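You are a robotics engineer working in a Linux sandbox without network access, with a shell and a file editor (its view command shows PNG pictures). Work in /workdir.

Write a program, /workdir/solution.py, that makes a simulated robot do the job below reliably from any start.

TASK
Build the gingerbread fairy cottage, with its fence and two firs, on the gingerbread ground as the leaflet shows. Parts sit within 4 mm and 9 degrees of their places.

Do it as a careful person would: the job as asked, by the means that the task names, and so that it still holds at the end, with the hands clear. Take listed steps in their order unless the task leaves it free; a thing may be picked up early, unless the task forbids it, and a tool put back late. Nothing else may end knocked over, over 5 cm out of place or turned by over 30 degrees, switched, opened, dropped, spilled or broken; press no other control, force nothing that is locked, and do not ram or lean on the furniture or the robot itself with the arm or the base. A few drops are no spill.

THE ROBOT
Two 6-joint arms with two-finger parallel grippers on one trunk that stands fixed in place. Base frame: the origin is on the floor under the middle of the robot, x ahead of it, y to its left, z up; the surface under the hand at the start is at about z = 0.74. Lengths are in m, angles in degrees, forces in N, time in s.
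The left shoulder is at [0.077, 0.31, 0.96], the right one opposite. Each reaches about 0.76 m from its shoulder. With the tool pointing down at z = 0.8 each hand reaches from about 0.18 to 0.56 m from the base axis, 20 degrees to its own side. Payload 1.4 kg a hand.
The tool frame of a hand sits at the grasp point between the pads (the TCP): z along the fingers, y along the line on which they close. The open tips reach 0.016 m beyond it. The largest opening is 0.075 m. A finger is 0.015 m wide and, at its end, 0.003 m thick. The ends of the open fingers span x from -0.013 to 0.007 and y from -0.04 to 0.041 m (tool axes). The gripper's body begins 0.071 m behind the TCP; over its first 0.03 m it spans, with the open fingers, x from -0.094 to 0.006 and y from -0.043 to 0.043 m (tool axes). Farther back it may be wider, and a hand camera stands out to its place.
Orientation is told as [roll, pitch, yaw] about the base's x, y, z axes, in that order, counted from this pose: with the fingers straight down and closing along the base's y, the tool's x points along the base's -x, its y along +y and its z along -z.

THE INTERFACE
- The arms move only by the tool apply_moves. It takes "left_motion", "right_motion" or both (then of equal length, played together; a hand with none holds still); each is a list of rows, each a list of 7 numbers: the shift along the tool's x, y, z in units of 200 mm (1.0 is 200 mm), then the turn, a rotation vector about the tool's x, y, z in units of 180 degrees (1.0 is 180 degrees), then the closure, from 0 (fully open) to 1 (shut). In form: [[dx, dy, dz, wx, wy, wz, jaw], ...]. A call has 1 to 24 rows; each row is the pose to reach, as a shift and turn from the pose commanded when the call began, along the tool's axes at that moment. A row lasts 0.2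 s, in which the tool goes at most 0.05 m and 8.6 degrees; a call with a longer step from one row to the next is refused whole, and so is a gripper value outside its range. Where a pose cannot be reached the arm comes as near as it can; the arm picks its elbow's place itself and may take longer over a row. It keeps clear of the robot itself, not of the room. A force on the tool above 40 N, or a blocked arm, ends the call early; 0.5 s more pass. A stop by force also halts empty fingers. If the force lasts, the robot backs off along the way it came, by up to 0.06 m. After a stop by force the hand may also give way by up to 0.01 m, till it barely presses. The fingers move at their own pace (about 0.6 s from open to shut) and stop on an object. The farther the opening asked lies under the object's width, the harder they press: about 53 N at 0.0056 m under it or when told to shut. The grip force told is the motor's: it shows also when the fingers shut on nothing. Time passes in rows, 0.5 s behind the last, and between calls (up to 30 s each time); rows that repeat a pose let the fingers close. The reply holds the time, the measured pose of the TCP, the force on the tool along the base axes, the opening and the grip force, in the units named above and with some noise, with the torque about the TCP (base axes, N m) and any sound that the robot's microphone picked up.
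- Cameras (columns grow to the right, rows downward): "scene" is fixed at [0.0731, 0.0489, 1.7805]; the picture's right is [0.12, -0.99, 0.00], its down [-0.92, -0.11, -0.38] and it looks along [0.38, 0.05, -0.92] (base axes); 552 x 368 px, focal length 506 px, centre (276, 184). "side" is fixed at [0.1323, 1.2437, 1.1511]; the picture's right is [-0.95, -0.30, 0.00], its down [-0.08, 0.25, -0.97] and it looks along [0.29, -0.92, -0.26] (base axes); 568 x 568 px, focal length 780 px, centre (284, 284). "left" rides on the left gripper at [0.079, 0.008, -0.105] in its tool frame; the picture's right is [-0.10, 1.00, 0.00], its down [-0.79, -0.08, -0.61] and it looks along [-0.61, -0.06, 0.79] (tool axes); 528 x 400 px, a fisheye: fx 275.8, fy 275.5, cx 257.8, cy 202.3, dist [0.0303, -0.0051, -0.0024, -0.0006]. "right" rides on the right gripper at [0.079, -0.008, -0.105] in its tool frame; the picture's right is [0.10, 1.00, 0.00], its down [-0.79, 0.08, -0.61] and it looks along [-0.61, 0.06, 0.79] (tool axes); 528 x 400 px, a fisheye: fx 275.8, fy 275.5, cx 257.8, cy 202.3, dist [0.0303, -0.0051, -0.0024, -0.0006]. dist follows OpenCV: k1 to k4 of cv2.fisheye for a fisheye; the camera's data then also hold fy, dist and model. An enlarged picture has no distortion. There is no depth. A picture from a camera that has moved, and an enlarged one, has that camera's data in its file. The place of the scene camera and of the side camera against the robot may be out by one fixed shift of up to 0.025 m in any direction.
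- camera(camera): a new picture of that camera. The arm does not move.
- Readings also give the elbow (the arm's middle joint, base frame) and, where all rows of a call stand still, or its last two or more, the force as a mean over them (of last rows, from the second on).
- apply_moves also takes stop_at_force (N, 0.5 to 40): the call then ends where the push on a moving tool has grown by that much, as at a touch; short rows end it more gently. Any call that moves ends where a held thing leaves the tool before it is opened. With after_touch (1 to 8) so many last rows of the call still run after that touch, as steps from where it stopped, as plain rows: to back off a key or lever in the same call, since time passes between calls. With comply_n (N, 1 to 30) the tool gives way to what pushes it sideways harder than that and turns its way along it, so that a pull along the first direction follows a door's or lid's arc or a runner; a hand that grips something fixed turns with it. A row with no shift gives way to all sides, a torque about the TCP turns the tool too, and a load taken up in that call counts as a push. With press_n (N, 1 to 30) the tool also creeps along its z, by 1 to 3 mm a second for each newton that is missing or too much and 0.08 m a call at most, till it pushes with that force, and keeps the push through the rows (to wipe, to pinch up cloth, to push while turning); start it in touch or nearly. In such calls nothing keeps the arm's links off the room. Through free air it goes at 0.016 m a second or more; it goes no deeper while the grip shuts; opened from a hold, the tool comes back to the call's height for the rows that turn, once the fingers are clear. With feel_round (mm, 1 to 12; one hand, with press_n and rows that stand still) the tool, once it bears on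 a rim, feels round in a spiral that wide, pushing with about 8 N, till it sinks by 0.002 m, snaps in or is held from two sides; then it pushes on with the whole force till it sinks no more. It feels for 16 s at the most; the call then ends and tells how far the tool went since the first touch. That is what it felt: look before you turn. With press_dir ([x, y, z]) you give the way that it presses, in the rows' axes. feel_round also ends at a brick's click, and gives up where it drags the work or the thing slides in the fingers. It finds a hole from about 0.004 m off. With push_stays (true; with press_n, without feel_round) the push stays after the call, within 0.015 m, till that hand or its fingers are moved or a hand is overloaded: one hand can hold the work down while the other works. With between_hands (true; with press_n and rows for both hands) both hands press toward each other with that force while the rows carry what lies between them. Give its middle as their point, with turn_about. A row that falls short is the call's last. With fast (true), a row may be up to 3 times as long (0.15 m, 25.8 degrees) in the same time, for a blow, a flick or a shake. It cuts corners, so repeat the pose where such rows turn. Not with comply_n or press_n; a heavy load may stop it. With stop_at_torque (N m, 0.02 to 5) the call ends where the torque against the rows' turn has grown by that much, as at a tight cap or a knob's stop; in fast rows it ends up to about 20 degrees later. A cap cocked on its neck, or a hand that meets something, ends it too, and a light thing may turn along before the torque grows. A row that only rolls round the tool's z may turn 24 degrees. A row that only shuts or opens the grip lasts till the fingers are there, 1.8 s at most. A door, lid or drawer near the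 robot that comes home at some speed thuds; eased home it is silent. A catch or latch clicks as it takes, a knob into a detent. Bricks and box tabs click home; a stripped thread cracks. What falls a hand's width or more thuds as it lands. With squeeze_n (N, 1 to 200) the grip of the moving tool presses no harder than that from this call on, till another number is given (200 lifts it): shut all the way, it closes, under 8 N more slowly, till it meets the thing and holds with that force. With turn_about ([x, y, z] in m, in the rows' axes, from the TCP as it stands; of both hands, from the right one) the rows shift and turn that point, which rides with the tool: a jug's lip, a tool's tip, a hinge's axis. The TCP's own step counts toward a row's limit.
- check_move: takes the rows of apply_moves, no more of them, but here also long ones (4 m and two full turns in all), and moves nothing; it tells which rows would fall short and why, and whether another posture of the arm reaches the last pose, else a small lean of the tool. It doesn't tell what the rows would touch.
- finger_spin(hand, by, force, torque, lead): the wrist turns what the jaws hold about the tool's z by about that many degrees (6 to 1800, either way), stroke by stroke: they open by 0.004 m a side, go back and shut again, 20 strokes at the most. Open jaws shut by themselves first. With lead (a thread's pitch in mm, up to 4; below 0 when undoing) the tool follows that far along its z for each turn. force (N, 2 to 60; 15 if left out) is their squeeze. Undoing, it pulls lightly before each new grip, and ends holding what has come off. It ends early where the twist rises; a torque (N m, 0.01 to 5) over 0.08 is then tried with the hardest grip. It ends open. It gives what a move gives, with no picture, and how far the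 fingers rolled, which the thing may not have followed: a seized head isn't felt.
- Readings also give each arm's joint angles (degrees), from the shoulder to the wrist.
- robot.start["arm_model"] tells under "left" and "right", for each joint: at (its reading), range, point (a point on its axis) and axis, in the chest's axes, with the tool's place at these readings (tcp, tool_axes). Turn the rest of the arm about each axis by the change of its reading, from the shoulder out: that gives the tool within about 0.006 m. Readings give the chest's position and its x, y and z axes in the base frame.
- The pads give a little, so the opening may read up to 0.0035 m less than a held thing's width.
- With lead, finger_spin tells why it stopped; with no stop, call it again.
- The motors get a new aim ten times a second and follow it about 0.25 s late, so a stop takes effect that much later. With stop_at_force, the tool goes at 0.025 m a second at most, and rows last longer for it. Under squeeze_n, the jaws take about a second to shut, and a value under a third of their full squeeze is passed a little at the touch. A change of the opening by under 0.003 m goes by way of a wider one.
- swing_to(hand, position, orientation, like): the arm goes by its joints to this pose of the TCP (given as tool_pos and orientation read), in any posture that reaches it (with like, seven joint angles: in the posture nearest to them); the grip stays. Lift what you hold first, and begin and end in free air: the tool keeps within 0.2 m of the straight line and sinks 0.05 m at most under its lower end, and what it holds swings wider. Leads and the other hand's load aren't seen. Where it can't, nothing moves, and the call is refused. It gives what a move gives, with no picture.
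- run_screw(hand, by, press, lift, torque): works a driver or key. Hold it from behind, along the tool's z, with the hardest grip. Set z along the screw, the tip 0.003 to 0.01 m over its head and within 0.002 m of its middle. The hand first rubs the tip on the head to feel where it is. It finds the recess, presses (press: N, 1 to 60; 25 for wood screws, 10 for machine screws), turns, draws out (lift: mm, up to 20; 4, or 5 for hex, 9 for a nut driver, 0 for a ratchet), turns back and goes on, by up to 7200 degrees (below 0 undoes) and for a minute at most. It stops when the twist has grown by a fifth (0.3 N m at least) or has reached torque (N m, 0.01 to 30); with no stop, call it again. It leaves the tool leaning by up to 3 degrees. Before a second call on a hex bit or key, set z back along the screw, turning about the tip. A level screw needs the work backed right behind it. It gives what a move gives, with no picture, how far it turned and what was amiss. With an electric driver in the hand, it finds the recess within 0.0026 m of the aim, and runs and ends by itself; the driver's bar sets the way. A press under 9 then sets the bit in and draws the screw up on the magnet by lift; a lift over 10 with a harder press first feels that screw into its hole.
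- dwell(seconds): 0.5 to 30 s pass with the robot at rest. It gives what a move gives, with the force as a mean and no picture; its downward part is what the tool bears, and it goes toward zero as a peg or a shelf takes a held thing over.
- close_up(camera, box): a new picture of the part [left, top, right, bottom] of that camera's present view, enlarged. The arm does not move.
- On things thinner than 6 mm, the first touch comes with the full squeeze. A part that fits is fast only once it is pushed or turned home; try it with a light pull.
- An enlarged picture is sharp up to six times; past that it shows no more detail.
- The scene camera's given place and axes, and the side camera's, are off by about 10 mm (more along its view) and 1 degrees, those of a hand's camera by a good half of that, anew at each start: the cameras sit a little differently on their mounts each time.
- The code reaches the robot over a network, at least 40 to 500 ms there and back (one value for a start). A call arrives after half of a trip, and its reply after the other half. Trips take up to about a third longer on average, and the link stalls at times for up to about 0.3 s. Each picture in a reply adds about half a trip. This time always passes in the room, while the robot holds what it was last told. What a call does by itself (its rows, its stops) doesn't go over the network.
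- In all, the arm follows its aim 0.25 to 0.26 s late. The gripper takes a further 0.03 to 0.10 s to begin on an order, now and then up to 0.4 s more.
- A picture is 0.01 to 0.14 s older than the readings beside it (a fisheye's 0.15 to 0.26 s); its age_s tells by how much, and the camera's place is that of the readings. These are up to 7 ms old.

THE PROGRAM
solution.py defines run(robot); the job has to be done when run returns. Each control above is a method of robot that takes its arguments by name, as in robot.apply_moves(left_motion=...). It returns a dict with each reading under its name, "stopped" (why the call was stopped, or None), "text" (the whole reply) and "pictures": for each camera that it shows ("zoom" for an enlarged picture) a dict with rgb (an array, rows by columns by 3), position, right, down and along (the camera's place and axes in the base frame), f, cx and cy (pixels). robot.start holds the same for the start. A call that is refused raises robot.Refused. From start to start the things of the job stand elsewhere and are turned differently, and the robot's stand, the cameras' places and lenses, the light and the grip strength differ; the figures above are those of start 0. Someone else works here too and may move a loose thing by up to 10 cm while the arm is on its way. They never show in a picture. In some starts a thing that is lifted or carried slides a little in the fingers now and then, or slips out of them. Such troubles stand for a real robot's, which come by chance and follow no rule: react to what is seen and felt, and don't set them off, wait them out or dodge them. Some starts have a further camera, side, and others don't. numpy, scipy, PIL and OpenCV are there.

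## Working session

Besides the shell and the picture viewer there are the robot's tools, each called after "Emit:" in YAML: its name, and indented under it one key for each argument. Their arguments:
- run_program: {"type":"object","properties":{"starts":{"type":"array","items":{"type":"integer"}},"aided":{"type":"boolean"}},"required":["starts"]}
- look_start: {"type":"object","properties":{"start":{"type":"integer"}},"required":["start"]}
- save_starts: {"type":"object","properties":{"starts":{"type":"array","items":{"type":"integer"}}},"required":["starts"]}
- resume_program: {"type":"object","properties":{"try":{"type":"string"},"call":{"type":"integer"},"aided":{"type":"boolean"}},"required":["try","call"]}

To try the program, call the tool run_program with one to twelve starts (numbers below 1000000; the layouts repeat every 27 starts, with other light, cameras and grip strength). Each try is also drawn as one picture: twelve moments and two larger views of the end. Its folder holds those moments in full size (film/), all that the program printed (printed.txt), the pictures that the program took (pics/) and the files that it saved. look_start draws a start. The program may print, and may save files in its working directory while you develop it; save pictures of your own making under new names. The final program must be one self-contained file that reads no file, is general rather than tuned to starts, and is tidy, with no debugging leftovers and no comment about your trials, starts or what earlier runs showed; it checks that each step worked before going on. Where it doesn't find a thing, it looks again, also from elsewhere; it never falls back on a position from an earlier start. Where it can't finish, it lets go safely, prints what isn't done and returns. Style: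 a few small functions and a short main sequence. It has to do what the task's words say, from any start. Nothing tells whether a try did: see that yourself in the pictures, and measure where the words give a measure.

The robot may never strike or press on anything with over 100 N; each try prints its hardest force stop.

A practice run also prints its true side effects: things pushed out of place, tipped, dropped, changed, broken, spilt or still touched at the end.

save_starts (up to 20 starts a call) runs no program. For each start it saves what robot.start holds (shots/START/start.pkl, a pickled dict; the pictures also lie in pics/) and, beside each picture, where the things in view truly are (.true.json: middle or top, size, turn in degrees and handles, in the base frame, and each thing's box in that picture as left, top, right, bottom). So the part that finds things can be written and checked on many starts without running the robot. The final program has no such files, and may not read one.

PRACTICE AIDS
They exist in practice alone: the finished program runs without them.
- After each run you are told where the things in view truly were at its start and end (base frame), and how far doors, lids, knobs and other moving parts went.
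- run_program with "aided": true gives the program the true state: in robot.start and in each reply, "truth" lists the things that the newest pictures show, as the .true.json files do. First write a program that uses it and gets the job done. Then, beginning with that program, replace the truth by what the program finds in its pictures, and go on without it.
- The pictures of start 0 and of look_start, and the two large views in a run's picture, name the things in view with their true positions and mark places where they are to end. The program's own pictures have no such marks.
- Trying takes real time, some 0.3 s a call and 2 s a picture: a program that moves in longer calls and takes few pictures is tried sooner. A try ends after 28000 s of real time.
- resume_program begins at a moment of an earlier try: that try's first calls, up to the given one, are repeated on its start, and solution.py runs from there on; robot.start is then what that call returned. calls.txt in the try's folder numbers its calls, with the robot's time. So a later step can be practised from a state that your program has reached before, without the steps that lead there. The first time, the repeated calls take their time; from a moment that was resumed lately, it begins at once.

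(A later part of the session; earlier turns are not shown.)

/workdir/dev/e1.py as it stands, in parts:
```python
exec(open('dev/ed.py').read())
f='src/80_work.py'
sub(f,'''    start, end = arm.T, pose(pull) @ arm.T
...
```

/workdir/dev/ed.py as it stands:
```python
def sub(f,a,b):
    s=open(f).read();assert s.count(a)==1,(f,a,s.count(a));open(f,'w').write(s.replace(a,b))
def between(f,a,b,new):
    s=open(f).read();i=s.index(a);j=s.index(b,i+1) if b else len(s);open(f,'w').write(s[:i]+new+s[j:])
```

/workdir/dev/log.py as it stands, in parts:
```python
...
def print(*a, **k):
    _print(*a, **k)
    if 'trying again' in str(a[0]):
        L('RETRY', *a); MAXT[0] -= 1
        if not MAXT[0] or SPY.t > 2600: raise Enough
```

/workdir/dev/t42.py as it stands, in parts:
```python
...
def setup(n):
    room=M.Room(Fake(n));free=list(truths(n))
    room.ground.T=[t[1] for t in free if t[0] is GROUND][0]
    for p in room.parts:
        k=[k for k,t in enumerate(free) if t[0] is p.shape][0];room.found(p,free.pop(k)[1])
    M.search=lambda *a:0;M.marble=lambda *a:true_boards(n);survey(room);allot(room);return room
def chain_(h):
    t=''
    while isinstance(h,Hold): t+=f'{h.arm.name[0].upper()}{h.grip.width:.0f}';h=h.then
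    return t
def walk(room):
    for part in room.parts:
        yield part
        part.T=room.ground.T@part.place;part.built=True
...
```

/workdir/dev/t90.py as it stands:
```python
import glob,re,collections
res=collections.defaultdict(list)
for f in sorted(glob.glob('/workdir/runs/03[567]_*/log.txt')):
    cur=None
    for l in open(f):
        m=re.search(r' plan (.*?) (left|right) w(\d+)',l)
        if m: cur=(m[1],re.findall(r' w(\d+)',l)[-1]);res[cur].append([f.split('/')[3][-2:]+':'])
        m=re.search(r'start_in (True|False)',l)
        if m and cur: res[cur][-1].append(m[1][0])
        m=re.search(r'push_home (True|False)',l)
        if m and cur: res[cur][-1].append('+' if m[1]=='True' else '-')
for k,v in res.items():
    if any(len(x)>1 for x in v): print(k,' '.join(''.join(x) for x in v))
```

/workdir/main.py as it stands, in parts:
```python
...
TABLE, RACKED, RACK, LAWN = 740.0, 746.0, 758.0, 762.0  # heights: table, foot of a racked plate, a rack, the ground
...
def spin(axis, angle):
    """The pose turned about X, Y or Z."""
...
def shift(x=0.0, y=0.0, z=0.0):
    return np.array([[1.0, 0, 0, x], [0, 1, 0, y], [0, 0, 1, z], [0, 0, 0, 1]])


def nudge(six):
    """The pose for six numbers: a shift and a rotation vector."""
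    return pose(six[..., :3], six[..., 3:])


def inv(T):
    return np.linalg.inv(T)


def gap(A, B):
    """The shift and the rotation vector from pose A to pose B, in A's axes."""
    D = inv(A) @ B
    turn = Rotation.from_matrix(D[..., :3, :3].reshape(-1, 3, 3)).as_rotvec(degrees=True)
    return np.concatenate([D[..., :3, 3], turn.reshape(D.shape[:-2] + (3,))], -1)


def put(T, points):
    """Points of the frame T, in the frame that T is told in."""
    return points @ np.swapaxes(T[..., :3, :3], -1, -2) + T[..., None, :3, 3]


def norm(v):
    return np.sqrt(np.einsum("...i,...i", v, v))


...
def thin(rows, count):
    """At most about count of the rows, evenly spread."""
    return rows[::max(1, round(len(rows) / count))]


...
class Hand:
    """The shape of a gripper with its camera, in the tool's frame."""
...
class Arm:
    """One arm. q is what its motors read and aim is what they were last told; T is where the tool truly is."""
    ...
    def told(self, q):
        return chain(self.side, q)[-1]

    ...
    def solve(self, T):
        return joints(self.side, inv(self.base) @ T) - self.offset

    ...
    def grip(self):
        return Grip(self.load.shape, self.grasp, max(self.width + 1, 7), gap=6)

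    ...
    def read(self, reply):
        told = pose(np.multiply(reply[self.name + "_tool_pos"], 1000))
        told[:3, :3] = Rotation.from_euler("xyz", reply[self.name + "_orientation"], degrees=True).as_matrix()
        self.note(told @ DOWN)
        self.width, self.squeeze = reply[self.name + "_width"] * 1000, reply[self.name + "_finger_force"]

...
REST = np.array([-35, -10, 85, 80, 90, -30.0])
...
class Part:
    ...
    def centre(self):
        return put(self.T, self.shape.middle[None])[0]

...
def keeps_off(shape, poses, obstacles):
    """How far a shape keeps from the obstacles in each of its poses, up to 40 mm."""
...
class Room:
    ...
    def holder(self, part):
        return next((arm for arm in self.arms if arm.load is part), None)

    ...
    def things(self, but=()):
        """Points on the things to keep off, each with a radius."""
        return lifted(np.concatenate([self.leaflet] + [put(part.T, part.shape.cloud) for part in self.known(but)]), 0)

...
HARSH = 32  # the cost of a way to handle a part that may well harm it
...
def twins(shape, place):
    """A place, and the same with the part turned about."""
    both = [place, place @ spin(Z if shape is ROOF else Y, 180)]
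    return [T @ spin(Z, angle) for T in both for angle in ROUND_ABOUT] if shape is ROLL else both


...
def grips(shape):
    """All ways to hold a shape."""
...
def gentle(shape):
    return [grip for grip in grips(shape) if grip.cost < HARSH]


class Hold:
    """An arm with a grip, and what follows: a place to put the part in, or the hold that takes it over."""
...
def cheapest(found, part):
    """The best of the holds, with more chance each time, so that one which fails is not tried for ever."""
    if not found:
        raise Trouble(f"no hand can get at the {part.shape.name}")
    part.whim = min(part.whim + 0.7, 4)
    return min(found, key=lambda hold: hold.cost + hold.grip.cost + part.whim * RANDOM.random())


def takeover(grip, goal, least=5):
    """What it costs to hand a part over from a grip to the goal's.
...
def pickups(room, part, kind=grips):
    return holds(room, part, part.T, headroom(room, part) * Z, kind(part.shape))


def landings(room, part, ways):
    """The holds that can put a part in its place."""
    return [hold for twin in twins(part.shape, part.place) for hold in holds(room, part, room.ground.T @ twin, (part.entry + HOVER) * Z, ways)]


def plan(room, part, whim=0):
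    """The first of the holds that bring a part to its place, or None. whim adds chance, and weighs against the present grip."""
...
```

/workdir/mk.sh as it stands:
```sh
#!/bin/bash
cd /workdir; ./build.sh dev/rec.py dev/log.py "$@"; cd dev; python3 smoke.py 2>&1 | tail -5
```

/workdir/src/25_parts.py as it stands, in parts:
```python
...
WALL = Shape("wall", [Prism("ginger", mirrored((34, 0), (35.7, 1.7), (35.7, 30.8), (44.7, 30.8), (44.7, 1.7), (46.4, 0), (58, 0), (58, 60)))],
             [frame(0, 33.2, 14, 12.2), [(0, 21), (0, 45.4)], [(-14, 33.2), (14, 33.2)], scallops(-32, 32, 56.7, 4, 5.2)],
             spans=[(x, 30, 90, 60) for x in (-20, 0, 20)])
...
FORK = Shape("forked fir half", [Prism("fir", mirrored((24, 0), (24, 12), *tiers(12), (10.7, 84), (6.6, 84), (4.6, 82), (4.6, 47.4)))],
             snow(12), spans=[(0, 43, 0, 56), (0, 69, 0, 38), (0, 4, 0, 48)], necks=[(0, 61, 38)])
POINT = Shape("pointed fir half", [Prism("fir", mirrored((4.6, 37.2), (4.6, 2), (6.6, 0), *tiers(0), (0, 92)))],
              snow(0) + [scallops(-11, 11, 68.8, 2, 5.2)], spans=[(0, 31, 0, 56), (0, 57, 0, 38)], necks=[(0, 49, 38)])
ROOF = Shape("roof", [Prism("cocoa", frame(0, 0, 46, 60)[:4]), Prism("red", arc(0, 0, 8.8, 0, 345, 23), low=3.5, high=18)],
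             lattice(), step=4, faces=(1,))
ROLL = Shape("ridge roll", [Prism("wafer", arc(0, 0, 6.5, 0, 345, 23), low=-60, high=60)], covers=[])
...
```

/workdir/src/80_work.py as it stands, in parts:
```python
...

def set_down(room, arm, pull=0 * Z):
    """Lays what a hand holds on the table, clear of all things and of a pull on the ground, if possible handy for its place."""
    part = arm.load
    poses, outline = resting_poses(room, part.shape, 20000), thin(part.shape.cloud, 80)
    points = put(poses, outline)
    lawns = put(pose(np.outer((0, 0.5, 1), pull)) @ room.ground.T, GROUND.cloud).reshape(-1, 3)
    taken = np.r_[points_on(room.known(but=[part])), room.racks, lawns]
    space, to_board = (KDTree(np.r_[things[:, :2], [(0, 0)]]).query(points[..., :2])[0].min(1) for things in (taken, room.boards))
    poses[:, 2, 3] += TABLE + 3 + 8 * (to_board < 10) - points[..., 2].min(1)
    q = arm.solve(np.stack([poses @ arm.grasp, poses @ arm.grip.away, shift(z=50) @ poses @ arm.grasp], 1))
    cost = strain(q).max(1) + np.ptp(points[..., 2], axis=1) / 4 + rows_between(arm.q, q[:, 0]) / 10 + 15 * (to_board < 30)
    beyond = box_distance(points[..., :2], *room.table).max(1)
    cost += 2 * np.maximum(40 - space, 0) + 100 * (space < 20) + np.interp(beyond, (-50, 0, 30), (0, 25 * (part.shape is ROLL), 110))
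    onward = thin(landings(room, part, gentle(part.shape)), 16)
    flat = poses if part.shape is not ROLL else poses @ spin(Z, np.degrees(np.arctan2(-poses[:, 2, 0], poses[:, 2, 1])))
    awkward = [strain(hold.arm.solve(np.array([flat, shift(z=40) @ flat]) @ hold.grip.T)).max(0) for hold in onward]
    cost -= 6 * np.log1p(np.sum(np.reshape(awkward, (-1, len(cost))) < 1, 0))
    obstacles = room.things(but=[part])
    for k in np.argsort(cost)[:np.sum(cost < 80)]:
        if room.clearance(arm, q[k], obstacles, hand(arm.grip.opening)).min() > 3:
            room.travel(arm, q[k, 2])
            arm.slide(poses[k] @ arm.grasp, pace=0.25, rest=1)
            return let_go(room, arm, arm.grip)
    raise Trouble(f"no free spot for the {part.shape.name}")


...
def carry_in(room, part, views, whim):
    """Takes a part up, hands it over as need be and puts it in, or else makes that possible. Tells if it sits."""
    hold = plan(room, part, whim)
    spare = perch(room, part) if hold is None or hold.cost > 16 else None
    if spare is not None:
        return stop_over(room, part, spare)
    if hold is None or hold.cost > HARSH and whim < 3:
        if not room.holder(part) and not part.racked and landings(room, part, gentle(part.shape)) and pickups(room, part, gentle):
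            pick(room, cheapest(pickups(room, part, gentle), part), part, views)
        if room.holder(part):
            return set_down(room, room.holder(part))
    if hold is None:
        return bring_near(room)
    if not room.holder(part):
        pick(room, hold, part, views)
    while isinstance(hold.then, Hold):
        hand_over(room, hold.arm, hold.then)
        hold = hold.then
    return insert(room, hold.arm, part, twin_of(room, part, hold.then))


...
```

```bash
cd /workdir && cat > /tmp/e.py <<'E'
exec(open('dev/ed.py').read())
f='src/80_work.py'
sub(f,"    onward = thin(landings(room, part, gentle(part.shape)), 16)\n","")
sub(f,".max(0) for hold in onward]",".max(0) for hold in thin(onward(room, part), 24)]")
sub(f,"def set_down(",'''def onward(room, part):
    """The holds that can take a part from where it lies flat towards its place, with one hand-over at most."""
    goals = landings(room, part, gentle(part.shape))
    if part.shape in (ROOF, ROLL):
        return goals
    return [Hold(arm, grip, 0) for arm in room.arms for grip in grips(part.shape) if abs(grip.T[2, 2]) > 0.8 and
            any(goal.grip is grip if goal.arm is arm else takeover(grip, goal) for goal in goals)]


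def set_down(''')
E
python3 /tmp/e.py; ./mk.sh; cd dev; cat > t99.py <<'E'
"fallen parts: does laying them down anew help?"
from t42 import *
rng=np.random.default_rng(int(sys.argv[1]))
G={0:(335,57),1:(435,86),2:(359,112),4:(428,49),5:(435,84),7:(415,99),14:(469,29),19:(365,128),10:(435,33),17:(415,108)}
for n in map(int,sys.argv[1:]):
    room=setup(n);room.ground.T[:2,3]=G[n];out=f'{n}'
    for part in walk(room):
        T0=part.T
        if part.shape not in(WALL,FORK,POINT): continue
        for _ in range(60):
            t=rng.uniform(.1,1);goal=min(twins(part.shape,room.ground.T@part.place),key=lambda g:norm(gap(T0,g)[3:]));T=T0@nudge(gap(T0,goal)*t)
            T=T@spin(Y,rng.normal()*25)@spin(X,rng.choice((90,-90)));T=T@shift(0,10)
            yaw=np.degrees(np.arctan2(T[1,0],T[0,0]));T=shift(*T[:2,3],0)@spin(Z,yaw)@spin(X,180*(T[2,2]<0))
            c=put(inv(room.ground.T)@T,part.shape.middle[None])[0];T[2,3]=(LAWN if abs(c[0])<170 and abs(c[1])<120 else TABLE)+3.5
            if keeps_off(part.shape,T[None],room.things(but=[part]))[0]<2: continue
            part.T=T;P=pickups(room,part,gentle)
            if not P: continue
            h=cheapest(P,part);a=h.arm;a.q=a.aim=a.solve(shift(z=40)@T@h.grip.T);a.robot.T[a.name]=a.told(a.q);a.load,a.grasp=part,h.grip.T;a.width=a.opening=h.grip.width-1
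            Arm.squeeze=property(lambda s:5,lambda s,v:None);t0=time.time()
            try:
                set_down(room,a);t0=time.time()-t0;T=part.T;part.T=shift(*T[:2,3],TABLE+3.5)@spin(Z,np.degrees(np.arctan2(T[1,0],T[0,0])))@spin(X,180*(T[2,2]<0))
                h=plan(room,part);out+=f' {part.shape.name[:2]}{part.centre[:2]} {t0:.0f}s {chain_(h)}({h.cost if h else 0:.0f});'
            except Trouble as e: out+=f' {e};';a.load=None
            a.q=a.aim=REST;a.robot.T[a.name]=a.told(a.q)
            break
        part.T=T0
    print(out.replace('. ',' '))
E
time (python3 t99.py 0 1 2 > /tmp/a.txt 2>&1 & python3 t99.py 7 14 19 > /tmp/b.txt 2>&1; wait); cat /tmp/a.txt /tmp/b.txt
```

```text
end t=47 calls=17 cpu=2 built=0 
0 wa[463 239.] 3s L60R7(15); wa[455 245.] 3s L60R7(15); fo[558 -39.] 3s R56L7(43); fo[574 -25.] 3s (0); po[574  -8.] 3s (0); po[561 -59.] 3s R56L7(46);
1 wa[ 320 -148.] 3s R60L7(15); wa[ 304 -162.] 2s R60L7(15); fo[ 399 -278.] 2s R38L7R38(49); fo[ 345 -167.] 2s R48L7(40); po[ 373 -252.] 2s R38(5); po[ 376 -178.] 2s R38L7R38(50);
2 wa[584 219.] 3s (0); wa[564 247.] 3s L60R7(17); fo[390 -91.] 3s R48L7(41); fo[618  44.] 3s L38R7L38(49); po[622  -6.] 2s (0); po[402 -75.] 2s R56L7(44);
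7 wa[592  31.] 3s (0); wa[ 302 -144.] 3s R60L7(15); fo[ 412 -317.] 3s R48L7(42); fo[ 310 -307.] 3s R48L7(40); po[599 -53.] 3s (0); po[ 323 -312.] 3s R38L7R38(51);
14 wa[276 -67.] 3s R60L7(17); wa[287 -97.] 2s R60L7(15); fo[293  -4.] 2s L48R7(41); fo[287 -10.] 2s L48R7(40); po[267  66.] 2s R56L7R38(50); po[275  76.] 2s R56L7R38(50);
19 wa[621 130.] 3s (0); wa[412 -79.] 3s R60L7(16); fo[382 -77.] 3s L38(4); fo[ 458 -109.] 3s R56L7(41); po[427 -64.] 2s R56L7(43); po[ 551 -102.] 2s R56L7(44);
real	1m20.277s
user	2m37.266s
sys	0m1.861s
```

```bash
cd /workdir && cat > /tmp/e.py <<'E'
exec(open('dev/ed.py').read())
f='src/80_work.py'
sub(f,"cost -= 6 * np.log1p(np.sum(np.reshape(awkward, (-1, len(cost))) < 1, 0))","cost -= 5 * np.log1p(30 * np.sum(np.reshape(awkward, (-1, len(cost))) < 1, 0))")
sub('dev/t99.py',"{t0:.0f}s","n{len(onward(room,part))}")
E
python3 /tmp/e.py; ./mk.sh; cd dev;time (python3 t99.py 0 1 2 > /tmp/a.txt 2>&1 & python3 t99.py 7 14 19 > /tmp/b.txt 2>&1; wait); cat /tmp/a.txt /tmp/b.txt
```

```text
end t=47 calls=17 cpu=2 built=0 
0 wa[463 239.] n36 L60R7(15); wa[455 245.] n40 L60R7(15); fo[562  79.] n6 R38L7R38(50); fo[591  45.] n4 (0); po[555 -49.] n0 (0); po[588   8.] n0 R56L7(46);
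1 wa[ 327 -146.] n20 R60L7(15); wa[ 329 -158.] n20 R60L7(16); fo[ 392 -225.] n4 L48R7(41); fo[ 342 -208.] n4 R48L7(40); po[ 361 -192.] n4 R38(5); po[ 362 -161.] n2 R38L7R38(50);
2 wa[386 -98.] n20 R60L7(16); wa[580 224.] n36 L60R7(17); fo[598  77.] n6 (0); fo[ 380 -104.] n4 R56L7(41); po[521 -30.] n0 L38R7L38(51); po[637 -37.] n0 (0);
7 wa[592  31.] n20 (0); wa[ 302 -144.] n20 R60L7(15); fo[ 384 -220.] n4 L48R7(41); fo[ 395 -319.] n0 R48L7(40); po[586  -2.] n2 (0); po[ 289 -281.] n2 R38L7R38(50);
14 wa[290 -72.] n16 R60L7(17); wa[264 -96.] n16 R60L7(15); fo[292  93.] n4 L48R7(41); fo[288  12.] n4 L48R7(40); po[272 111.] n4 R56L7R38(50); po[273  90.] n4 R56L7R38(50);
19 wa[412 -68.] n20 R60L7(16); wa[406 -69.] n36 R60L7(16); fo[397 -43.] n6 L38(4); fo[ 433 -108.] n4 R56L7(41); po[410 -66.] n0 R56L7(43); po[529 -67.] n0 R56L7(44);
real	1m33.961s
user	2m58.586s
sys	0m2.060s
```

```bash
cd /workdir && cat > /tmp/e.py <<'E'
exec(open('dev/ed.py').read())
f='src/80_work.py'
between(f,"    return [Hold(arm, grip, 0) for arm in room.arms for grip in grips","def set_down",'''    steep = [grip for grip in grips(part.shape) if abs(grip.T[2, 2]) > 0.7 and np.abs(put(grip.T, Hand.corners)[:, 2]).min() > 28]
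    return [Hold(arm, grip, 0) for arm in room.arms for grip in steep
            if any(goal.grip is grip if goal.arm is arm else takeover(grip, goal) for goal in goals)]


''')
sub(f,"not part.racked and landings(room, part, gentle(part.shape)) and pickups","not part.racked and (hold is None or onward(room, part)) and pickups")
sub(f,"if hold is None or hold.cost > HARSH and whim < 3:","if hold is None and (room.holder(part) or landings(room, part, grips(part.shape))) or hold and hold.cost > HARSH and whim < 3:")
E
python3 /tmp/e.py; ./mk.sh; grep -n "^def carry_in" -A24 src/80_work.py
```

```text
end t=47 calls=17 cpu=1 built=0 
435:def carry_in(room, part, views, whim):
436-    """Takes a part up, hands it over as need be and puts it in, or else makes that possible. Tells if it sits."""
437-    hold = plan(room, part, whim)
438-    spare = perch(room, part) if hold is None or hold.cost > 16 else None
439-    if spare is not None:
440-        return stop_over(room, part, spare)
441-    if hold is None and (room.holder(part) or landings(room, part, grips(part.shape))) or hold and hold.cost > HARSH and whim < 3:
442-        if not room.holder(part) and not part.racked and (hold is None or onward(room, part)) and pickups(room, part, gentle):
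443-            pick(room, cheapest(pickups(room, part, gentle), part), part, views)
444-        if room.holder(part):
445-            return set_down(room, room.holder(part))
446-    if hold is None:
447-        return bring_near(room)
448-    if not room.holder(part):
449-        pick(room, hold, part, views)
450-    while isinstance(hold.then, Hold):
451-        hand_over(room, hold.arm, hold.then)
452-        hold = hold.then
453-    return insert(room, hold.arm, part, twin_of(room, part, hold.then))
454-
455-
456-def build(room, part, attempts=10):
457-    """Brings a part into its place from wherever it is, and tries again where a step does not work."""
458-    for attempt in range(attempts):
459-        try:
```

Emit:
run_program:
  starts: [41,42,45,46,47,83,60,38]

```text
start 41: the program ran to its end; ended at 1271 s after 698 calls; force stops 0; side effects: hut door broken; picture: runs/041_start41/film.png
truly, at the start (base frame, m): gingerbread ground middle [0.469, 0.029, 0.751], turned -91.0 degrees; doorway gable middle [0.578, 0.335, 0.811], turned -88.0 degrees; window gable middle [0.628, 0.337, 0.811], turned -88.0 degrees; cottage door middle [0.378, -0.226, 0.775], turned -90.0 degrees; cottage fence middle [0.379, -0.323, 0.771], turned -90.0 degrees; cottage wall middle [0.474, 0.331, 0.776], turned -88.0 degrees; forked fir half middle [0.428, -0.236, 0.788], turned -90.0 degrees; pointed fir half middle [0.478, -0.235, 0.792], turned -90.0 degrees; cottage wall middle [0.524, 0.333, 0.776], turned -88.0 degrees; forked fir half middle [0.429, -0.34, 0.788], turned -90.0 degrees; pointed fir half middle [0.479, -0.339, 0.792], turned -90.0 degrees; cottage roof middle [0.289, 0.434, 0.76], turned -162.0 degrees; cottage roof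 middle [0.284, 0.231, 0.76], turned -2.0 degrees; wafer ridge roll middle [0.239, -0.258, 0.746], turned 2.0 degrees; marble roof board middle [0.286, 0.306, 0.744], turned -92.0 degrees; moss brownie middle [0.338, -0.53, 0.758], turned -90.0 degrees
truly, at the end (base frame, m): gingerbread ground middle [0.469, 0.029, 0.751], turned -91.0 degrees; doorway gable middle [0.455, 0.084, 0.815], turned -91.0 degrees; window gable middle [0.536, 0.082, 0.815], turned -91.0 degrees; cottage door middle [0.309, -0.091, 0.742], turned 170.0 degrees; cottage fence middle [0.388, 0.032, 0.775], turned 89.0 degrees; cottage wall middle [0.495, 0.041, 0.792], turned 179.0 degrees; forked fir half middle [0.428, -0.236, 0.788], turned -90.0 degrees; pointed fir half middle [0.478, -0.235, 0.792], turned -90.0 degrees; cottage wall middle [0.497, 0.125, 0.792], turned 179.0 degrees; forked fir half middle [0.428, -0.34, 0.788], turned -90.0 degrees; pointed fir half middle [0.478, -0.339, 0.792], turned -90.0 degrees; cottage roof middle [0.289, 0.434, 0.76], turned -162.0 degrees; cottage roof middle [0.284, 0.231, 0.76], turned -2.0 degrees; wafer ridge roll middle [0.239, -0.258, 0.746], turned 2.0 degrees; moss brownie middle [0.338, -0.53, 0.758], turned -90.0 degrees; marble brownie board middle [0.398, -0.53, 0.744], turned -90.0 degrees
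the door does not go in; trying again
the door does not go in; trying again
the door does not go in; trying again
the left arm was stopped: stopped in row 2 (right hand): the held thing left the tool; the commanded pose is now the measured one; trying again
the fingers missed the door; trying again
the door does not go in; trying again
the right arm was stopped: right hand out of reach, approached as far as the arm can; trying again
the right arm was stopped: right hand out of reach, approached as far as the arm can; trying again
Stopped because the door could not be put in. Not built in: door, roof, roof, ridge roll, forked fir half, forked fir half, pointed fir half, pointed fir half
end t=1271 calls=698 cpu=95 built=5

start 42: the program ran to its end; ended at 2573 s after 1388 calls; force stops 0; side effects: none; picture: runs/041_start42/film.png
truly, at the start (base frame, m): gingerbread ground middle [0.442, 0.042, 0.751], turned -175.0 degrees; doorway gable middle [0.551, 0.356, 0.811], turned -103.0 degrees; window gable middle [0.6, 0.345, 0.811], turned -103.0 degrees; cottage door middle [0.523, -0.188, 0.775], turned -93.0 degrees; cottage fence middle [0.518, -0.284, 0.771], turned -93.0 degrees; cottage wall middle [0.449, 0.379, 0.776], turned -103.0 degrees; forked fir half middle [0.572, -0.2, 0.788], turned -93.0 degrees; pointed fir half middle [0.622, -0.203, 0.792], turned -93.0 degrees; cottage wall middle [0.498, 0.368, 0.776], turned -103.0 degrees; forked fir half middle [0.567, -0.304, 0.788], turned -93.0 degrees; pointed fir half middle [0.617, -0.307, 0.792], turned -93.0 degrees; cottage roof middle [0.321, 0.49, 0.76], turned 14.0 degrees; cottage roof middle [0.344, 0.327, 0.76], turned 1.0 degrees; wafer ridge roll middle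 [0.442, -0.296, 0.747], turned 36.0 degrees; moss brownie middle [0.388, -0.48, 0.758], turned -90.0 degrees; marble roof board middle [0.342, 0.402, 0.744], turned -89.0 degrees
truly, at the end (base frame, m): gingerbread ground middle [0.424, -0.003, 0.751], turned -171.0 degrees; doorway gable middle [0.475, 0.023, 0.815], turned -171.0 degrees; window gable middle [0.488, -0.059, 0.815], turned -171.0 degrees; cottage door middle [0.492, 0.049, 0.779], turned 99.0 degrees; cottage fence middle [0.412, 0.076, 0.775], turned -171.0 degrees; cottage wall middle [0.523, -0.012, 0.792], turned 99.0 degrees; forked fir half middle [0.341, -0.069, 0.792], turned 9.0 degrees; pointed fir half middle [0.341, -0.069, 0.808], turned -82.0 degrees; cottage wall middle [0.441, -0.025, 0.792], turned 99.0 degrees; forked fir half middle [0.321, 0.025, 0.792], turned -171.0 degrees; pointed fir half middle [0.322, 0.026, 0.808], turned -80.0 degrees; cottage roof middle [0.523, -0.009, 0.855], turned 9.0 degrees; cottage roof middle [0.44, -0.023, 0.855], turned 9.0 degrees; wafer ridge roll middle [0.482, -0.019, 0.887], turned 9.0 degrees; moss brownie middle [0.388, -0.48, 0.758], turned -90.0 degrees; marble roof board middle [0.342, 0.402, 0.744], turned -89.0 degrees
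something is in the way of the fingers at the doorway gable; trying again
the roof slipped out of the left hand; trying again
the left arm was stopped: stopped in row 2 (left hand): the held thing left the tool; the commanded pose is now the measured one; trying again
the roof is no longer where it was; trying again
the roof has moved; trying again
the forked fir half does not go in; trying again
the forked fir half does not go in; trying again
the forked fir half does not go in; trying again
the forked fir half does not go in; trying again
the forked fir half does not go in; trying again
the forked fir half does not go in; trying again
the forked fir half does not go in; trying again
the forked fir half does not go in; trying again
the forked fir half slipped out of the right hand; trying again
the pointed fir half is no longer where it was; trying again
end t=2573 calls=1388 cpu=208 built=13

start 45: the program ran to its end; ended at 1145 s after 642 calls; force stops 0; side effects: none; picture: runs/041_start45/film.png
truly, at the start (base frame, m): gingerbread ground middle [0.521, 0.085, 0.751], turned -91.0 degrees; doorway gable middle [0.558, 0.385, 0.811], turned -81.0 degrees; window gable middle [0.608, 0.392, 0.811], turned -81.0 degrees; cottage door middle [0.485, -0.21, 0.775], turned -102.0 degrees; cottage fence middle [0.465, -0.304, 0.771], turned -102.0 degrees; cottage wall middle [0.455, 0.369, 0.776], turned -81.0 degrees; forked fir half middle [0.532, -0.23, 0.788], turned -102.0 degrees; pointed fir half middle [0.581, -0.241, 0.792], turned -102.0 degrees; cottage wall middle [0.504, 0.377, 0.776], turned -81.0 degrees; forked fir half middle [0.51, -0.332, 0.788], turned -102.0 degrees; pointed fir half middle [0.559, -0.342,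 0.792], turned -102.0 degrees; cottage roof middle [0.336, 0.423, 0.76], turned -5.0 degrees; cottage roof middle [0.334, 0.055, 0.752], turned -4.0 degrees; wafer ridge roll middle [0.325, -0.146, 0.754], turned 90.0 degrees; moss brownie middle [0.388, -0.48, 0.758], turned -90.0 degrees; marble roof board middle [0.334, 0.331, 0.744], turned -91.0 degrees
truly, at the end (base frame, m): gingerbread ground middle [0.496, 0.055, 0.751], turned -94.0 degrees; doorway gable middle [0.487, 0.111, 0.815], turned -94.0 degrees; window gable middle [0.567, 0.106, 0.815], turned -94.0 degrees; cottage door middle [0.461, 0.135, 0.779], turned 176.0 degrees; cottage fence middle [0.417, 0.06, 0.775], turned -94.0 degrees; cottage wall middle [0.523, 0.067, 0.792], turned -4.0 degrees; forked fir half middle [0.444, -0.039, 0.792], turned -94.0 degrees; pointed fir half middle [0.443, -0.039, 0.808], turned -4.0 degrees; cottage wall middle [0.529, 0.15, 0.792], turned 176.0 degrees; forked fir half middle [0.541, -0.043, 0.792], turned -94.0 degrees; pointed fir half middle [0.541, -0.042, 0.808], turned -3.0 degrees; cottage roof middle [0.538, 0.15, 0.856], turned 86.0 degrees; cottage roof middle [0.53, 0.066, 0.856], turned 86.0 degrees; wafer ridge roll middle [0.525, 0.108, 0.887], turned 86.0 degrees; moss brownie middle [0.388, -0.48, 0.758], turned -90.0 degrees; marble roof board middle [0.334, 0.331, 0.744], turned -91.0 degrees
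the roof is no longer where it was; trying again
end t=1145 calls=642 cpu=109 built=13

start 46: the program ran to its end; ended at 1856 s after 968 calls; force stops 0; side effects: hut wall broken; picture: runs/041_start46/film.png
truly, at the start (base frame, m): gingerbread ground middle [0.525, 0.088, 0.751], turned -178.0 degrees; doorway gable middle [0.619, 0.328, 0.811], turned -106.0 degrees; window gable middle [0.667, 0.315, 0.811], turned -106.0 degrees; cottage door middle [0.492, -0.213, 0.775], turned -91.0 degrees; cottage fence middle [0.491, -0.31, 0.771], turned -91.0 degrees; cottage wall middle [0.518, 0.357, 0.776], turned -106.0 degrees; forked fir half middle [0.542, -0.224, 0.788], turned -91.0 degrees; pointed fir half middle [0.592, -0.224, 0.792], turned -91.0 degrees; cottage wall middle [0.567, 0.343, 0.776], turned -106.0 degrees; forked fir half middle [0.541, -0.328, 0.788], turned -91.0 degrees; pointed fir half middle [0.591, -0.328, 0.792], turned -91.0 degrees; cottage roof middle [0.391, 0.445, 0.76], turned -3.0 degrees; cottage roof middle [0.383, 0.296, 0.76], turned -3.0 degrees; wafer ridge roll middle [0.553, -0.104, 0.746], turned 113.0 degrees; marble roof board middle [0.387, 0.37, 0.744], turned -93.0 degrees; moss brownie middle [0.438, -0.48, 0.758], turned -90.0 degrees
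truly, at the end (base frame, m): gingerbread ground middle [0.382, 0.084, 0.751], turned -170.0 degrees; doorway gable middle [0.433, 0.108, 0.815], turned -169.0 degrees; window gable middle [0.448, 0.027, 0.815], turned -170.0 degrees; cottage door middle [0.444, 0.136, 0.779], turned 100.0 degrees; cottage fence middle [0.369, 0.161, 0.775], turned 10.0 degrees; cottage wall middle [0.481, 0.076, 0.79], turned 101.0 degrees; forked fir half middle [0.299, 0.016, 0.792], turned 10.0 degrees; pointed fir half middle [0.299, 0.017, 0.808], turned -80.0 degrees; cottage wall middle [0.399, 0.061, 0.792], turned 100.0 degrees; forked fir half middle [0.279, 0.11, 0.792], turned 10.0 degrees; pointed fir half middle [0.279, 0.11, 0.808], turned -80.0 degrees; cottage roof middle [0.4, 0.055, 0.855], turned 11.0 degrees; cottage roof middle [0.492, 0.075, 0.861], turned 11.0 degrees; wafer ridge roll middle [0.474, 0.067, 0.856], turned -169.0 degrees; moss brownie middle [0.438, -0.48, 0.758], turned -90.0 degrees; marble roof board middle [0.387, 0.37, 0.744], turned -93.0 degrees
the left arm is at the end of its reach; trying again
another part rests on the door; trying again
another part rests on the door; trying again
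The door may not sit well.
the ridge roll is not to be found; trying again
the ridge roll is not to be found; trying again
something is in the way of the fingers at the ridge roll; trying again
something is in the way of the fingers at the ridge roll; trying again
The ridge roll may not sit well.
end t=1856 calls=968 cpu=273 built=13

start 47: the program ran to its end; ended at 1330 s after 644 calls; force stops 0; side effects: hut ridge broken; picture: runs/041_start47/film.png
truly, at the start (base frame, m): gingerbread ground middle [0.414, 0.021, 0.751], turned 8.0 degrees; doorway gable middle [0.498, 0.273, 0.811], turned -83.0 degrees; window gable middle [0.548, 0.279, 0.811], turned -83.0 degrees; cottage door middle [0.387, -0.252, 0.775], turned -65.0 degrees; cottage fence middle [0.429, -0.34, 0.771], turned -65.0 degrees; cottage wall middle [0.394, 0.259, 0.776], turned -83.0 degrees; forked fir half middle [0.437, -0.24, 0.788], turned -65.0 degrees; pointed fir half middle [0.482, -0.218, 0.792], turned -65.0 degrees; cottage wall middle [0.444, 0.266, 0.776], turned -83.0 degrees; forked fir half middle [0.481, -0.334, 0.788], turned -65.0 degrees; pointed fir half middle [0.526, -0.312, 0.792], turned -65.0 degrees; cottage roof middle [0.338, 0.473, 0.759], turned -96.0 degrees; cottage roof middle [0.288, 0.245, 0.76], turned 0.0 degrees; wafer ridge roll middle [0.231, -0.227, 0.746], turned 25.0 degrees; marble roof board middle [0.288, 0.32, 0.744], turned -90.0 degrees; marble wafer board middle [0.298, -0.28, 0.748], turned -90.0 degrees
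truly, at the end (base frame, m): gingerbread ground middle [0.334, -0.017, 0.751], turned 6.0 degrees; doorway gable middle [0.281, -0.038, 0.815], turned -174.0 degrees; window gable middle [0.273, 0.041, 0.815], turned -174.0 degrees; cottage door middle [0.263, -0.065, 0.779], turned 96.0 degrees; cottage fence middle [0.343, -0.096, 0.775], turned 6.0 degrees; cottage wall middle [0.319, 0.005, 0.792], turned -84.0 degrees; forked fir half middle [0.424, 0.044, 0.792], turned 6.0 degrees; pointed fir half middle [0.424, 0.045, 0.808], turned -84.0 degrees; cottage wall middle [0.235, -0.003, 0.792], turned -84.0 degrees; forked fir half middle [0.436, -0.052, 0.792], turned 6.0 degrees; pointed fir half middle [0.436, -0.052, 0.808], turned -85.0 degrees; cottage roof middle [0.235, -0.002, 0.855], turned 5.0 degrees; cottage roof middle [0.319, 0.005, 0.855], turned 6.0 degrees; wafer ridge roll middle [0.28, -0.018, 0.885], turned -177.0 degrees; moss brownie middle [0.338, -0.53, 0.758], turned -90.0 degrees; marble roof board middle [0.288, 0.32, 0.744], turned -90.0 degrees
the fingers missed the ridge roll; trying again
end t=1330 calls=644 cpu=122 built=13

start 83: the program ran to its end; ended at 1171 s after 475 calls; force stops 0; side effects: none; picture: runs/041_start83/film.png
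truly, at the start (base frame, m): gingerbread ground middle [0.537, 0.172, 0.751], turned -176.0 degrees; doorway gable middle [0.605, 0.404, 0.811], turned -95.0 degrees; window gable middle [0.655, 0.399, 0.811], turned -95.0 degrees; cottage door middle [0.486, -0.133, 0.775], turned -82.0 degrees; cottage fence middle [0.5, -0.229, 0.771], turned -82.0 degrees; cottage wall middle [0.501, 0.412, 0.776], turned -95.0 degrees; forked fir half middle [0.537, -0.136, 0.788], turned -82.0 degrees; pointed fir half middle [0.586, -0.128, 0.792], turned -82.0 degrees; cottage wall middle [0.551, 0.408, 0.776], turned -95.0 degrees; forked fir half middle [0.552, -0.239, 0.788], turned -82.0 degrees; pointed fir half middle [0.601, -0.231, 0.792], turned -82.0 degrees; cottage roof middle [0.437, 0.607, 0.76], turned -98.0 degrees; cottage roof middle [0.376, 0.447, 0.76], turned -15.0 degrees; wafer ridge roll middle [0.604, -0.014, 0.746], turned -81.0 degrees; marble roof board middle [0.388, 0.47, 0.744], turned -90.0 degrees; moss brownie middle [0.438, -0.38, 0.758], turned -90.0 degrees
truly, at the end (base frame, m): gingerbread ground middle [0.362, 0.107, 0.751], turned -167.0 degrees; doorway gable middle [0.412, 0.134, 0.815], turned -167.0 degrees; window gable middle [0.43, 0.056, 0.815], turned -166.0 degrees; cottage door middle [0.486, -0.133, 0.775], turned -82.0 degrees; cottage fence middle [0.343, 0.184, 0.775], turned -166.0 degrees; cottage wall middle [0.461, 0.104, 0.792], turned 103.0 degrees; forked fir half middle [0.537, -0.136, 0.788], turned -82.0 degrees; pointed fir half middle [0.586, -0.128, 0.792], turned -82.0 degrees; cottage wall middle [0.381, 0.085, 0.792], turned 103.0 degrees; forked fir half middle [0.552, -0.238, 0.788], turned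 -82.0 degrees; pointed fir half middle [0.601, -0.231, 0.792], turned -82.0 degrees; cottage roof middle [0.437, 0.607, 0.76], turned -98.0 degrees; cottage roof middle [0.376, 0.447, 0.76], turned -15.0 degrees; wafer ridge roll middle [0.604, -0.014, 0.746], turned -81.0 degrees; marble roof board middle [0.388, 0.47, 0.744], turned -90.0 degrees; moss brownie middle [0.438, -0.38, 0.758], turned -90.0 degrees
truly, parts that move: green brownie box right front ear turns from 90 (shut) to 0 (open) degrees: -0 at the start, -0 to -0 on the way, -0 at the end; green brownie box inner wall turns from 90 (shut) to 0 (open) degrees: -0 at the start, -0 to -0 on the way, -0 at the end
something is in the way of the fingers at the window gable; trying again
the window gable slipped out of the left hand; trying again
the left arm was stopped: stopped in row 2 (left hand): the held thing left the tool; the commanded pose is now the measured one; trying again
the right arm is at the end of its reach; trying again
Stopped because the door could not be put in. Not built in: door, roof, roof, ridge roll, forked fir half, forked fir half, pointed fir half, pointed fir half
end t=1171 calls=475 cpu=337 built=5

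start 60: the program ran to its end; ended at 1071 s after 416 calls; force stops 0; side effects: none; picture: runs/041_start60/film.png
truly, at the start (base frame, m): gingerbread ground middle [0.402, 0.057, 0.751], turned -165.0 degrees; doorway gable middle [0.501, 0.368, 0.811], turned -77.0 degrees; window gable middle [0.55, 0.38, 0.811], turned -77.0 degrees; cottage door middle [0.429, -0.195, 0.775], turned -74.0 degrees; cottage fence middle [0.456, -0.288, 0.771], turned -74.0 degrees; cottage wall middle [0.4, 0.344, 0.776], turned -77.0 degrees; forked fir half middle [0.479, -0.19, 0.788], turned -74.0 degrees; pointed fir half middle [0.527, -0.176, 0.792], turned -74.0 degrees; cottage wall middle [0.448, 0.356, 0.776], turned -77.0 degrees; forked fir half middle [0.509, -0.29, 0.788], turned -74.0 degrees; pointed fir half middle [0.557, -0.276, 0.792], turned -74.0 degrees; cottage roof middle [0.266, 0.437, 0.76], turned 2.0 degrees; cottage roof middle [0.27, 0.287, 0.76], turned 2.0 degrees; wafer ridge roll middle [0.364, -0.176, 0.747], turned -172.0 degrees; moss brownie middle [0.338, -0.48, 0.758], turned -90.0 degrees; marble brownie board middle [0.398, -0.48, 0.744], turned -90.0 degrees
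truly, at the end (base frame, m): gingerbread ground middle [0.338, 0.06, 0.751], turned -162.0 degrees; doorway gable middle [0.386, 0.087, 0.815], turned -162.0 degrees; window gable middle [0.41, 0.011, 0.815], turned -162.0 degrees; cottage door middle [0.429, -0.195, 0.775], turned -74.0 degrees; cottage fence middle [0.313, 0.136, 0.775], turned -162.0 degrees; cottage wall middle [0.437, 0.064, 0.792], turned -72.0 degrees; forked fir half middle [0.479, -0.19, 0.788], turned -74.0 degrees; pointed fir half middle [0.527, -0.176, 0.792], turned -74.0 degrees; cottage wall middle [0.359, 0.039, 0.792], turned -72.0 degrees; forked fir half middle [0.509, -0.29, 0.788], turned -74.0 degrees; pointed fir half middle [0.557, -0.276, 0.792], turned -74.0 degrees; cottage roof middle [0.266, 0.437, 0.76], turned 2.0 degrees; cottage roof middle [0.27, 0.287, 0.76], turned 2.0 degrees; wafer ridge roll middle [0.364, -0.176, 0.747], turned -172.0 degrees; moss brownie middle [0.338, -0.48, 0.758], turned -90.0 degrees; marble roof board middle [0.268, 0.362, 0.744], turned -88.0 degrees
the fence does not go in; trying again
Stopped because the door could not be put in. Not built in: door, roof, roof, ridge roll, forked fir half, forked fir half, pointed fir half, pointed fir half
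end t=1071 calls=416 cpu=351 built=5

start 38: the program ran to its end; ended at 1199 s after 629 calls; force stops 0; side effects: none; picture: runs/041_start38/film.png
truly, at the start (base frame, m): gingerbread ground middle [0.402, 0.006, 0.751], turned -91.0 degrees; doorway gable middle [0.424, 0.318, 0.811], turned -87.0 degrees; window gable middle [0.474, 0.321, 0.811], turned -87.0 degrees; cottage door middle [0.346, -0.228, 0.775], turned -91.0 degrees; cottage fence middle [0.344, -0.325, 0.771], turned -91.0 degrees; cottage wall middle [0.32, 0.312, 0.776], turned -87.0 degrees; forked fir half middle [0.396, -0.239, 0.788], turned -91.0 degrees; pointed fir half middle [0.446, -0.24, 0.792], turned -91.0 degrees; cottage wall middle [0.37, 0.315, 0.776], turned -87.0 degrees; forked fir half middle [0.394, -0.343, 0.788], turned -91.0 degrees; pointed fir half middle [0.444, -0.344, 0.792], turned -91.0 degrees; cottage roof middle [0.219, 0.42, 0.76], turned -1.0 degrees; cottage roof middle [0.215, 0.27, 0.76], turned -1.0 degrees; wafer ridge roll middle [0.665, -0.316, 0.746], turned -179.0 degrees; marble roof board middle [0.217, 0.345, 0.744], turned -91.0 degrees; marble wafer board middle [0.248, -0.28, 0.748], turned -90.0 degrees
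truly, at the end (base frame, m): gingerbread ground middle [0.38, 0.048, 0.751], turned -91.0 degrees; doorway gable middle [0.365, 0.103, 0.815], turned -91.0 degrees; window gable middle [0.447, 0.101, 0.815], turned -91.0 degrees; cottage door middle [0.339, 0.126, 0.779], turned -1.0 degrees; cottage fence middle [0.299, 0.05, 0.775], turned 89.0 degrees; cottage wall middle [0.405, 0.061, 0.792], turned 179.0 degrees; forked fir half middle [0.333, -0.048, 0.792], turned -91.0 degrees; pointed fir half middle [0.333, -0.048, 0.808], turned -1.0 degrees; cottage wall middle [0.407, 0.144, 0.792], turned -1.0 degrees; forked fir half middle [0.43, -0.047, 0.792], turned -91.0 degrees; pointed fir half middle [0.43, -0.046, 0.808], turned -1.0 degrees; cottage roof middle [0.406, 0.144, 0.855], turned -91.0 degrees; cottage roof middle [0.406, 0.06, 0.855], turned 89.0 degrees; wafer ridge roll middle [0.406, 0.102, 0.887], turned -91.0 degrees; moss brownie middle [0.288, -0.53, 0.758], turned -90.0 degrees; marble brownie board middle [0.348, -0.53, 0.744], turned -90.0 degrees
the fingers missed the roof; trying again
end t=1199 calls=629 cpu=155 built=13
```

```bash
cd /workdir && ./lg 041_start41 "built fence" 165 | grep -v "carry_in TR" | head -42 | sed 's/ground \[.*//' ; sed -i "s/03\[567\]_\*/041_*/" dev/t90.py; python3 dev/t90.py | sed -E 's/( [0-9]+:)+( [0-9]+:)/\2/g' | cut -c1-330
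```

```text
 255 483 STATE built fence
 257 489 measure True [257] door [0.85] moved [1.9 -0.5 3.5 0 0.4 0.4]
 257 489 plan door right w7 tips [0.9 25.4 0.] z [-0.64 -0.77 0.] cost 7.8;
 260 496 measure True [257, 260] door [0.85 0.68] moved [-0.1 -0.4 0.4 0 0.4 0.2]
 263 502 stroke passed 1.5 sq 18.4/0 tool [0 -0.2 1.5 0 0.1 -0.2] F [-0.1, -0.3, 0.5]
 269 515 clasp 7 -> 3.7 9.8
 274 525 measure True [273, 274] door [0.7 0.52] moved [-0.9 4.4 -1 -1.1 -1 1.] 
 276 530 stroke passed 1.5 sq 3.7/10 load [-0.2 -1.6 -0.5 -0.1 0.1 0.1] F [0.1, -0.4, 1.0]
 278 533 start_in False [1.2 9.7 0.8 -0.1 -0.1 -1.8] F [-0.4, -0.2, -0.9]
 281 535 measure True [280, 281] door [0.62 0.47] moved [0.2 0.6 0.7 -0.4 3.1 -1.9] 
 283 540 stroke passed 0.8 sq 3.7/10 load [0.3 -0.8 0 -0.3 -0.1 0.1] F [-0.3, -0.4, -0.3]
 285 543 start_in False [-0.2 10.9 0 -0.1 -0.2 -2.4] F [2.1, 2.3, -0.4]
 288 545 measure True [287, 288] door [0.75 0.51] moved [-0.4 -1 -1 0.9 -4.9 1.1] 
 290 550 stroke passed 0.1 sq 3.7/10 load [-0.6 -0.1 0.3 -0.1 0 0.] F [0.0, -0.5, 0.4]
 292 553 start_in False [0.8 12.5 2.5 -0.3 0.1 -2.4] F [2.4, 4.1, 0.3]
 295 555 measure True [294, 295] door [0.71 0.48] moved [0.5 0.7 0.3 -0.8 1.8 -0.] 
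 297 560 stroke passed 2.6 sq 3.7/10 load [0 -2.7 -1.5 0.2 0.1 0.2] F [1.4, 3.3, -1.4]
 298 562 stroke passed 0.9 sq 3.7/10 load [0.4 -0.8 0.4 0 -0.1 -0.] F [1.0, 0.3, 0.1]
 300 566 start_in False [2 10.3 0.9 -0.3 -0.2 -2.4] F [-1.5, -2.0, 0.0]
 303 568 measure True [302, 303] door [0.7 0.36] moved [-0.2 -0.2 -0.1 -0.1 -0.2 0.3] 
 305 572 stroke passed 2.3 sq 3.7/10 load [0.8 -2.3 0 -0.2 0.1 0.] F [0.0, -0.3, 0.2]
 307 576 start_in False [1.7 9.9 0.7 -0.2 -0.1 -1.9] F [-0.9, -2.0, -1.4]
 310 577 measure True [309, 310] door [0.76 0.31] moved [0 0 -0.1 -0.3 -0.3 -0.2] 
 312 582 stroke passed 2.2 sq 3.7/10 load [0.2 -2.1 0.6 -0.2 -0.1 -0.1] F [-0.3, -0.3, 0.8]
 314 585 start_in False [1.7 9.9 2.1 0.2 -0.1 -2.4] F [-1.3, -3.1, 0.3]
 317 587 measure True [316, 317] door [0.67 0.5] moved [0.1 0.1 0.4 1 1.1 -0.2] 
 319 592 stroke passed 2.2 sq 3.7/10 load [1.1 -2 0.2 -0.1 -0.1 -0.2] F [-2.5, -6.3, 1.5]
 321 595 start_in False [2.2 10.8 1 -0.4 0.2 -2.1] F [-2.2, -3.9, 0.1]
 322 597 RETRY the door does not go in; trying again
 324 600 measure True [324] 
 324 600 plan door right w7 tips [0.6 19.5 0.6] z [-0.64 -0.77 -0.01] cost 7.3;
 329 609 measure True [328, 329] door [0.76 0.51] moved [0.1 -0.1 0.2 0.6 -0.3 -1.] 
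 331 614 stroke passed 2.0 sq 3.7/10 load [0.5 -2 -0.9 0.2 0 0.2] F [0.3, -0.3, 0.3]
 332 617 stroke passed 1.1 sq 3.7/10 load [-0.3 -1.1 0.6 -0.2 -0.1 -0.1] F [0.3, -0.2, 0.5]
 334 620 start_in False [1 9.9 0.4 -0.2 0 -2.4] F [-1.5, -1.3, 0.5]
 337 622 measure True [336, 337] door [0.74 0.43] moved [-0.2 -0.1 -0.3 -1.1 -0.5 0.4] 
 339 626 stroke passed 0.6 sq 3.7/10 load [-1 -0.6 0.8 -0.4 0.1 -0.2] F [0.4, 1.0, 1.1]
 340 630 stroke passed 1.1 sq 3.7/10 load [0.4 -1.1 -0.6 0 0.2 0.3] F [0.8, 0.3, 0.3]
 342 633 start_in False [1.6 10.5 1.1 0 -0.3 -2.5] F [-1.7, -2.1, 0.4]
 345 634 measure True [344, 345] door [0.74 0.41] moved [-0.1 -0.1 0 0.1 -0.1 -0.1] 
 347 639 stroke passed 0.3 sq 3.7/10 load [0.2 -0.3 -0.3 0.1 0 -0.] F [-0.1, -0.2, 0.4]
 349 643 start_in False [2.6 10.1 2.5 0 -0.1 -2.2] F [-2.9, -7.3, 0.8]
('doorway gable ', '31') 38:T+ 41:T+ 42:T+ 45:T+ 46:T+ 47:T+ 60:T+ 83:T+T+
('window gable ', '31') 38:T+ 41:T+ 42:T+T+ 45:T+ 46:T+ 47:T+ 60:T+ 83:T+T+
('wall ', '7') 38:T+ 38:T+ 41:T+ 41:T+ 42:T+ 42:T+ 45:T+ 45:T+ 46:T+ 46:T+ 47:T-T-T+ 47:T+ 60:T+ 60:T+ 83:T+ 83:T+
('fence ', '7') 38:T+ 41:T+ 42:FT+ 45:T+ 46:FT+ 47:T+ 60:FFFFFFF 60:T+ 83:FF 83:T+
('door ', '7') 38:T+ 41:FFFFFFF 41:FFFFFFF 41:FFFFFFF 41:FT+ 41:FFT-FFFF 41:T+ 41:FF 41:FFFF 42:T+ 45:FFT+ 46:T+ 47:T+ 83:
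('forked fir half ', '38') 38:T+ 38:T+ 42:FFFFFFF 42:FFFFFFF 42:FFFFFFF 42:FFFFFFF 42:FFFFFFF 42:FT 42:T+ 45:FT+ 45:T+ 46:T+ 46:T+ 47:T+ 47:T+
('pointed fir half ', '38') 38:T+ 38:T+ 42:T+ 42:T+ 42:T+ 45:T+ 45:T+ 46:T+T+ 46:T+ 46:T+ 47:T+ 47:T+
('door ', '30') 42:T+ 46:T+ 83:
('forked fir half ', '39') 42:FFFFFFF 42:FFFFFFF
('forked fir half ', '7') 42:FFFFFFF 42:FT+
```

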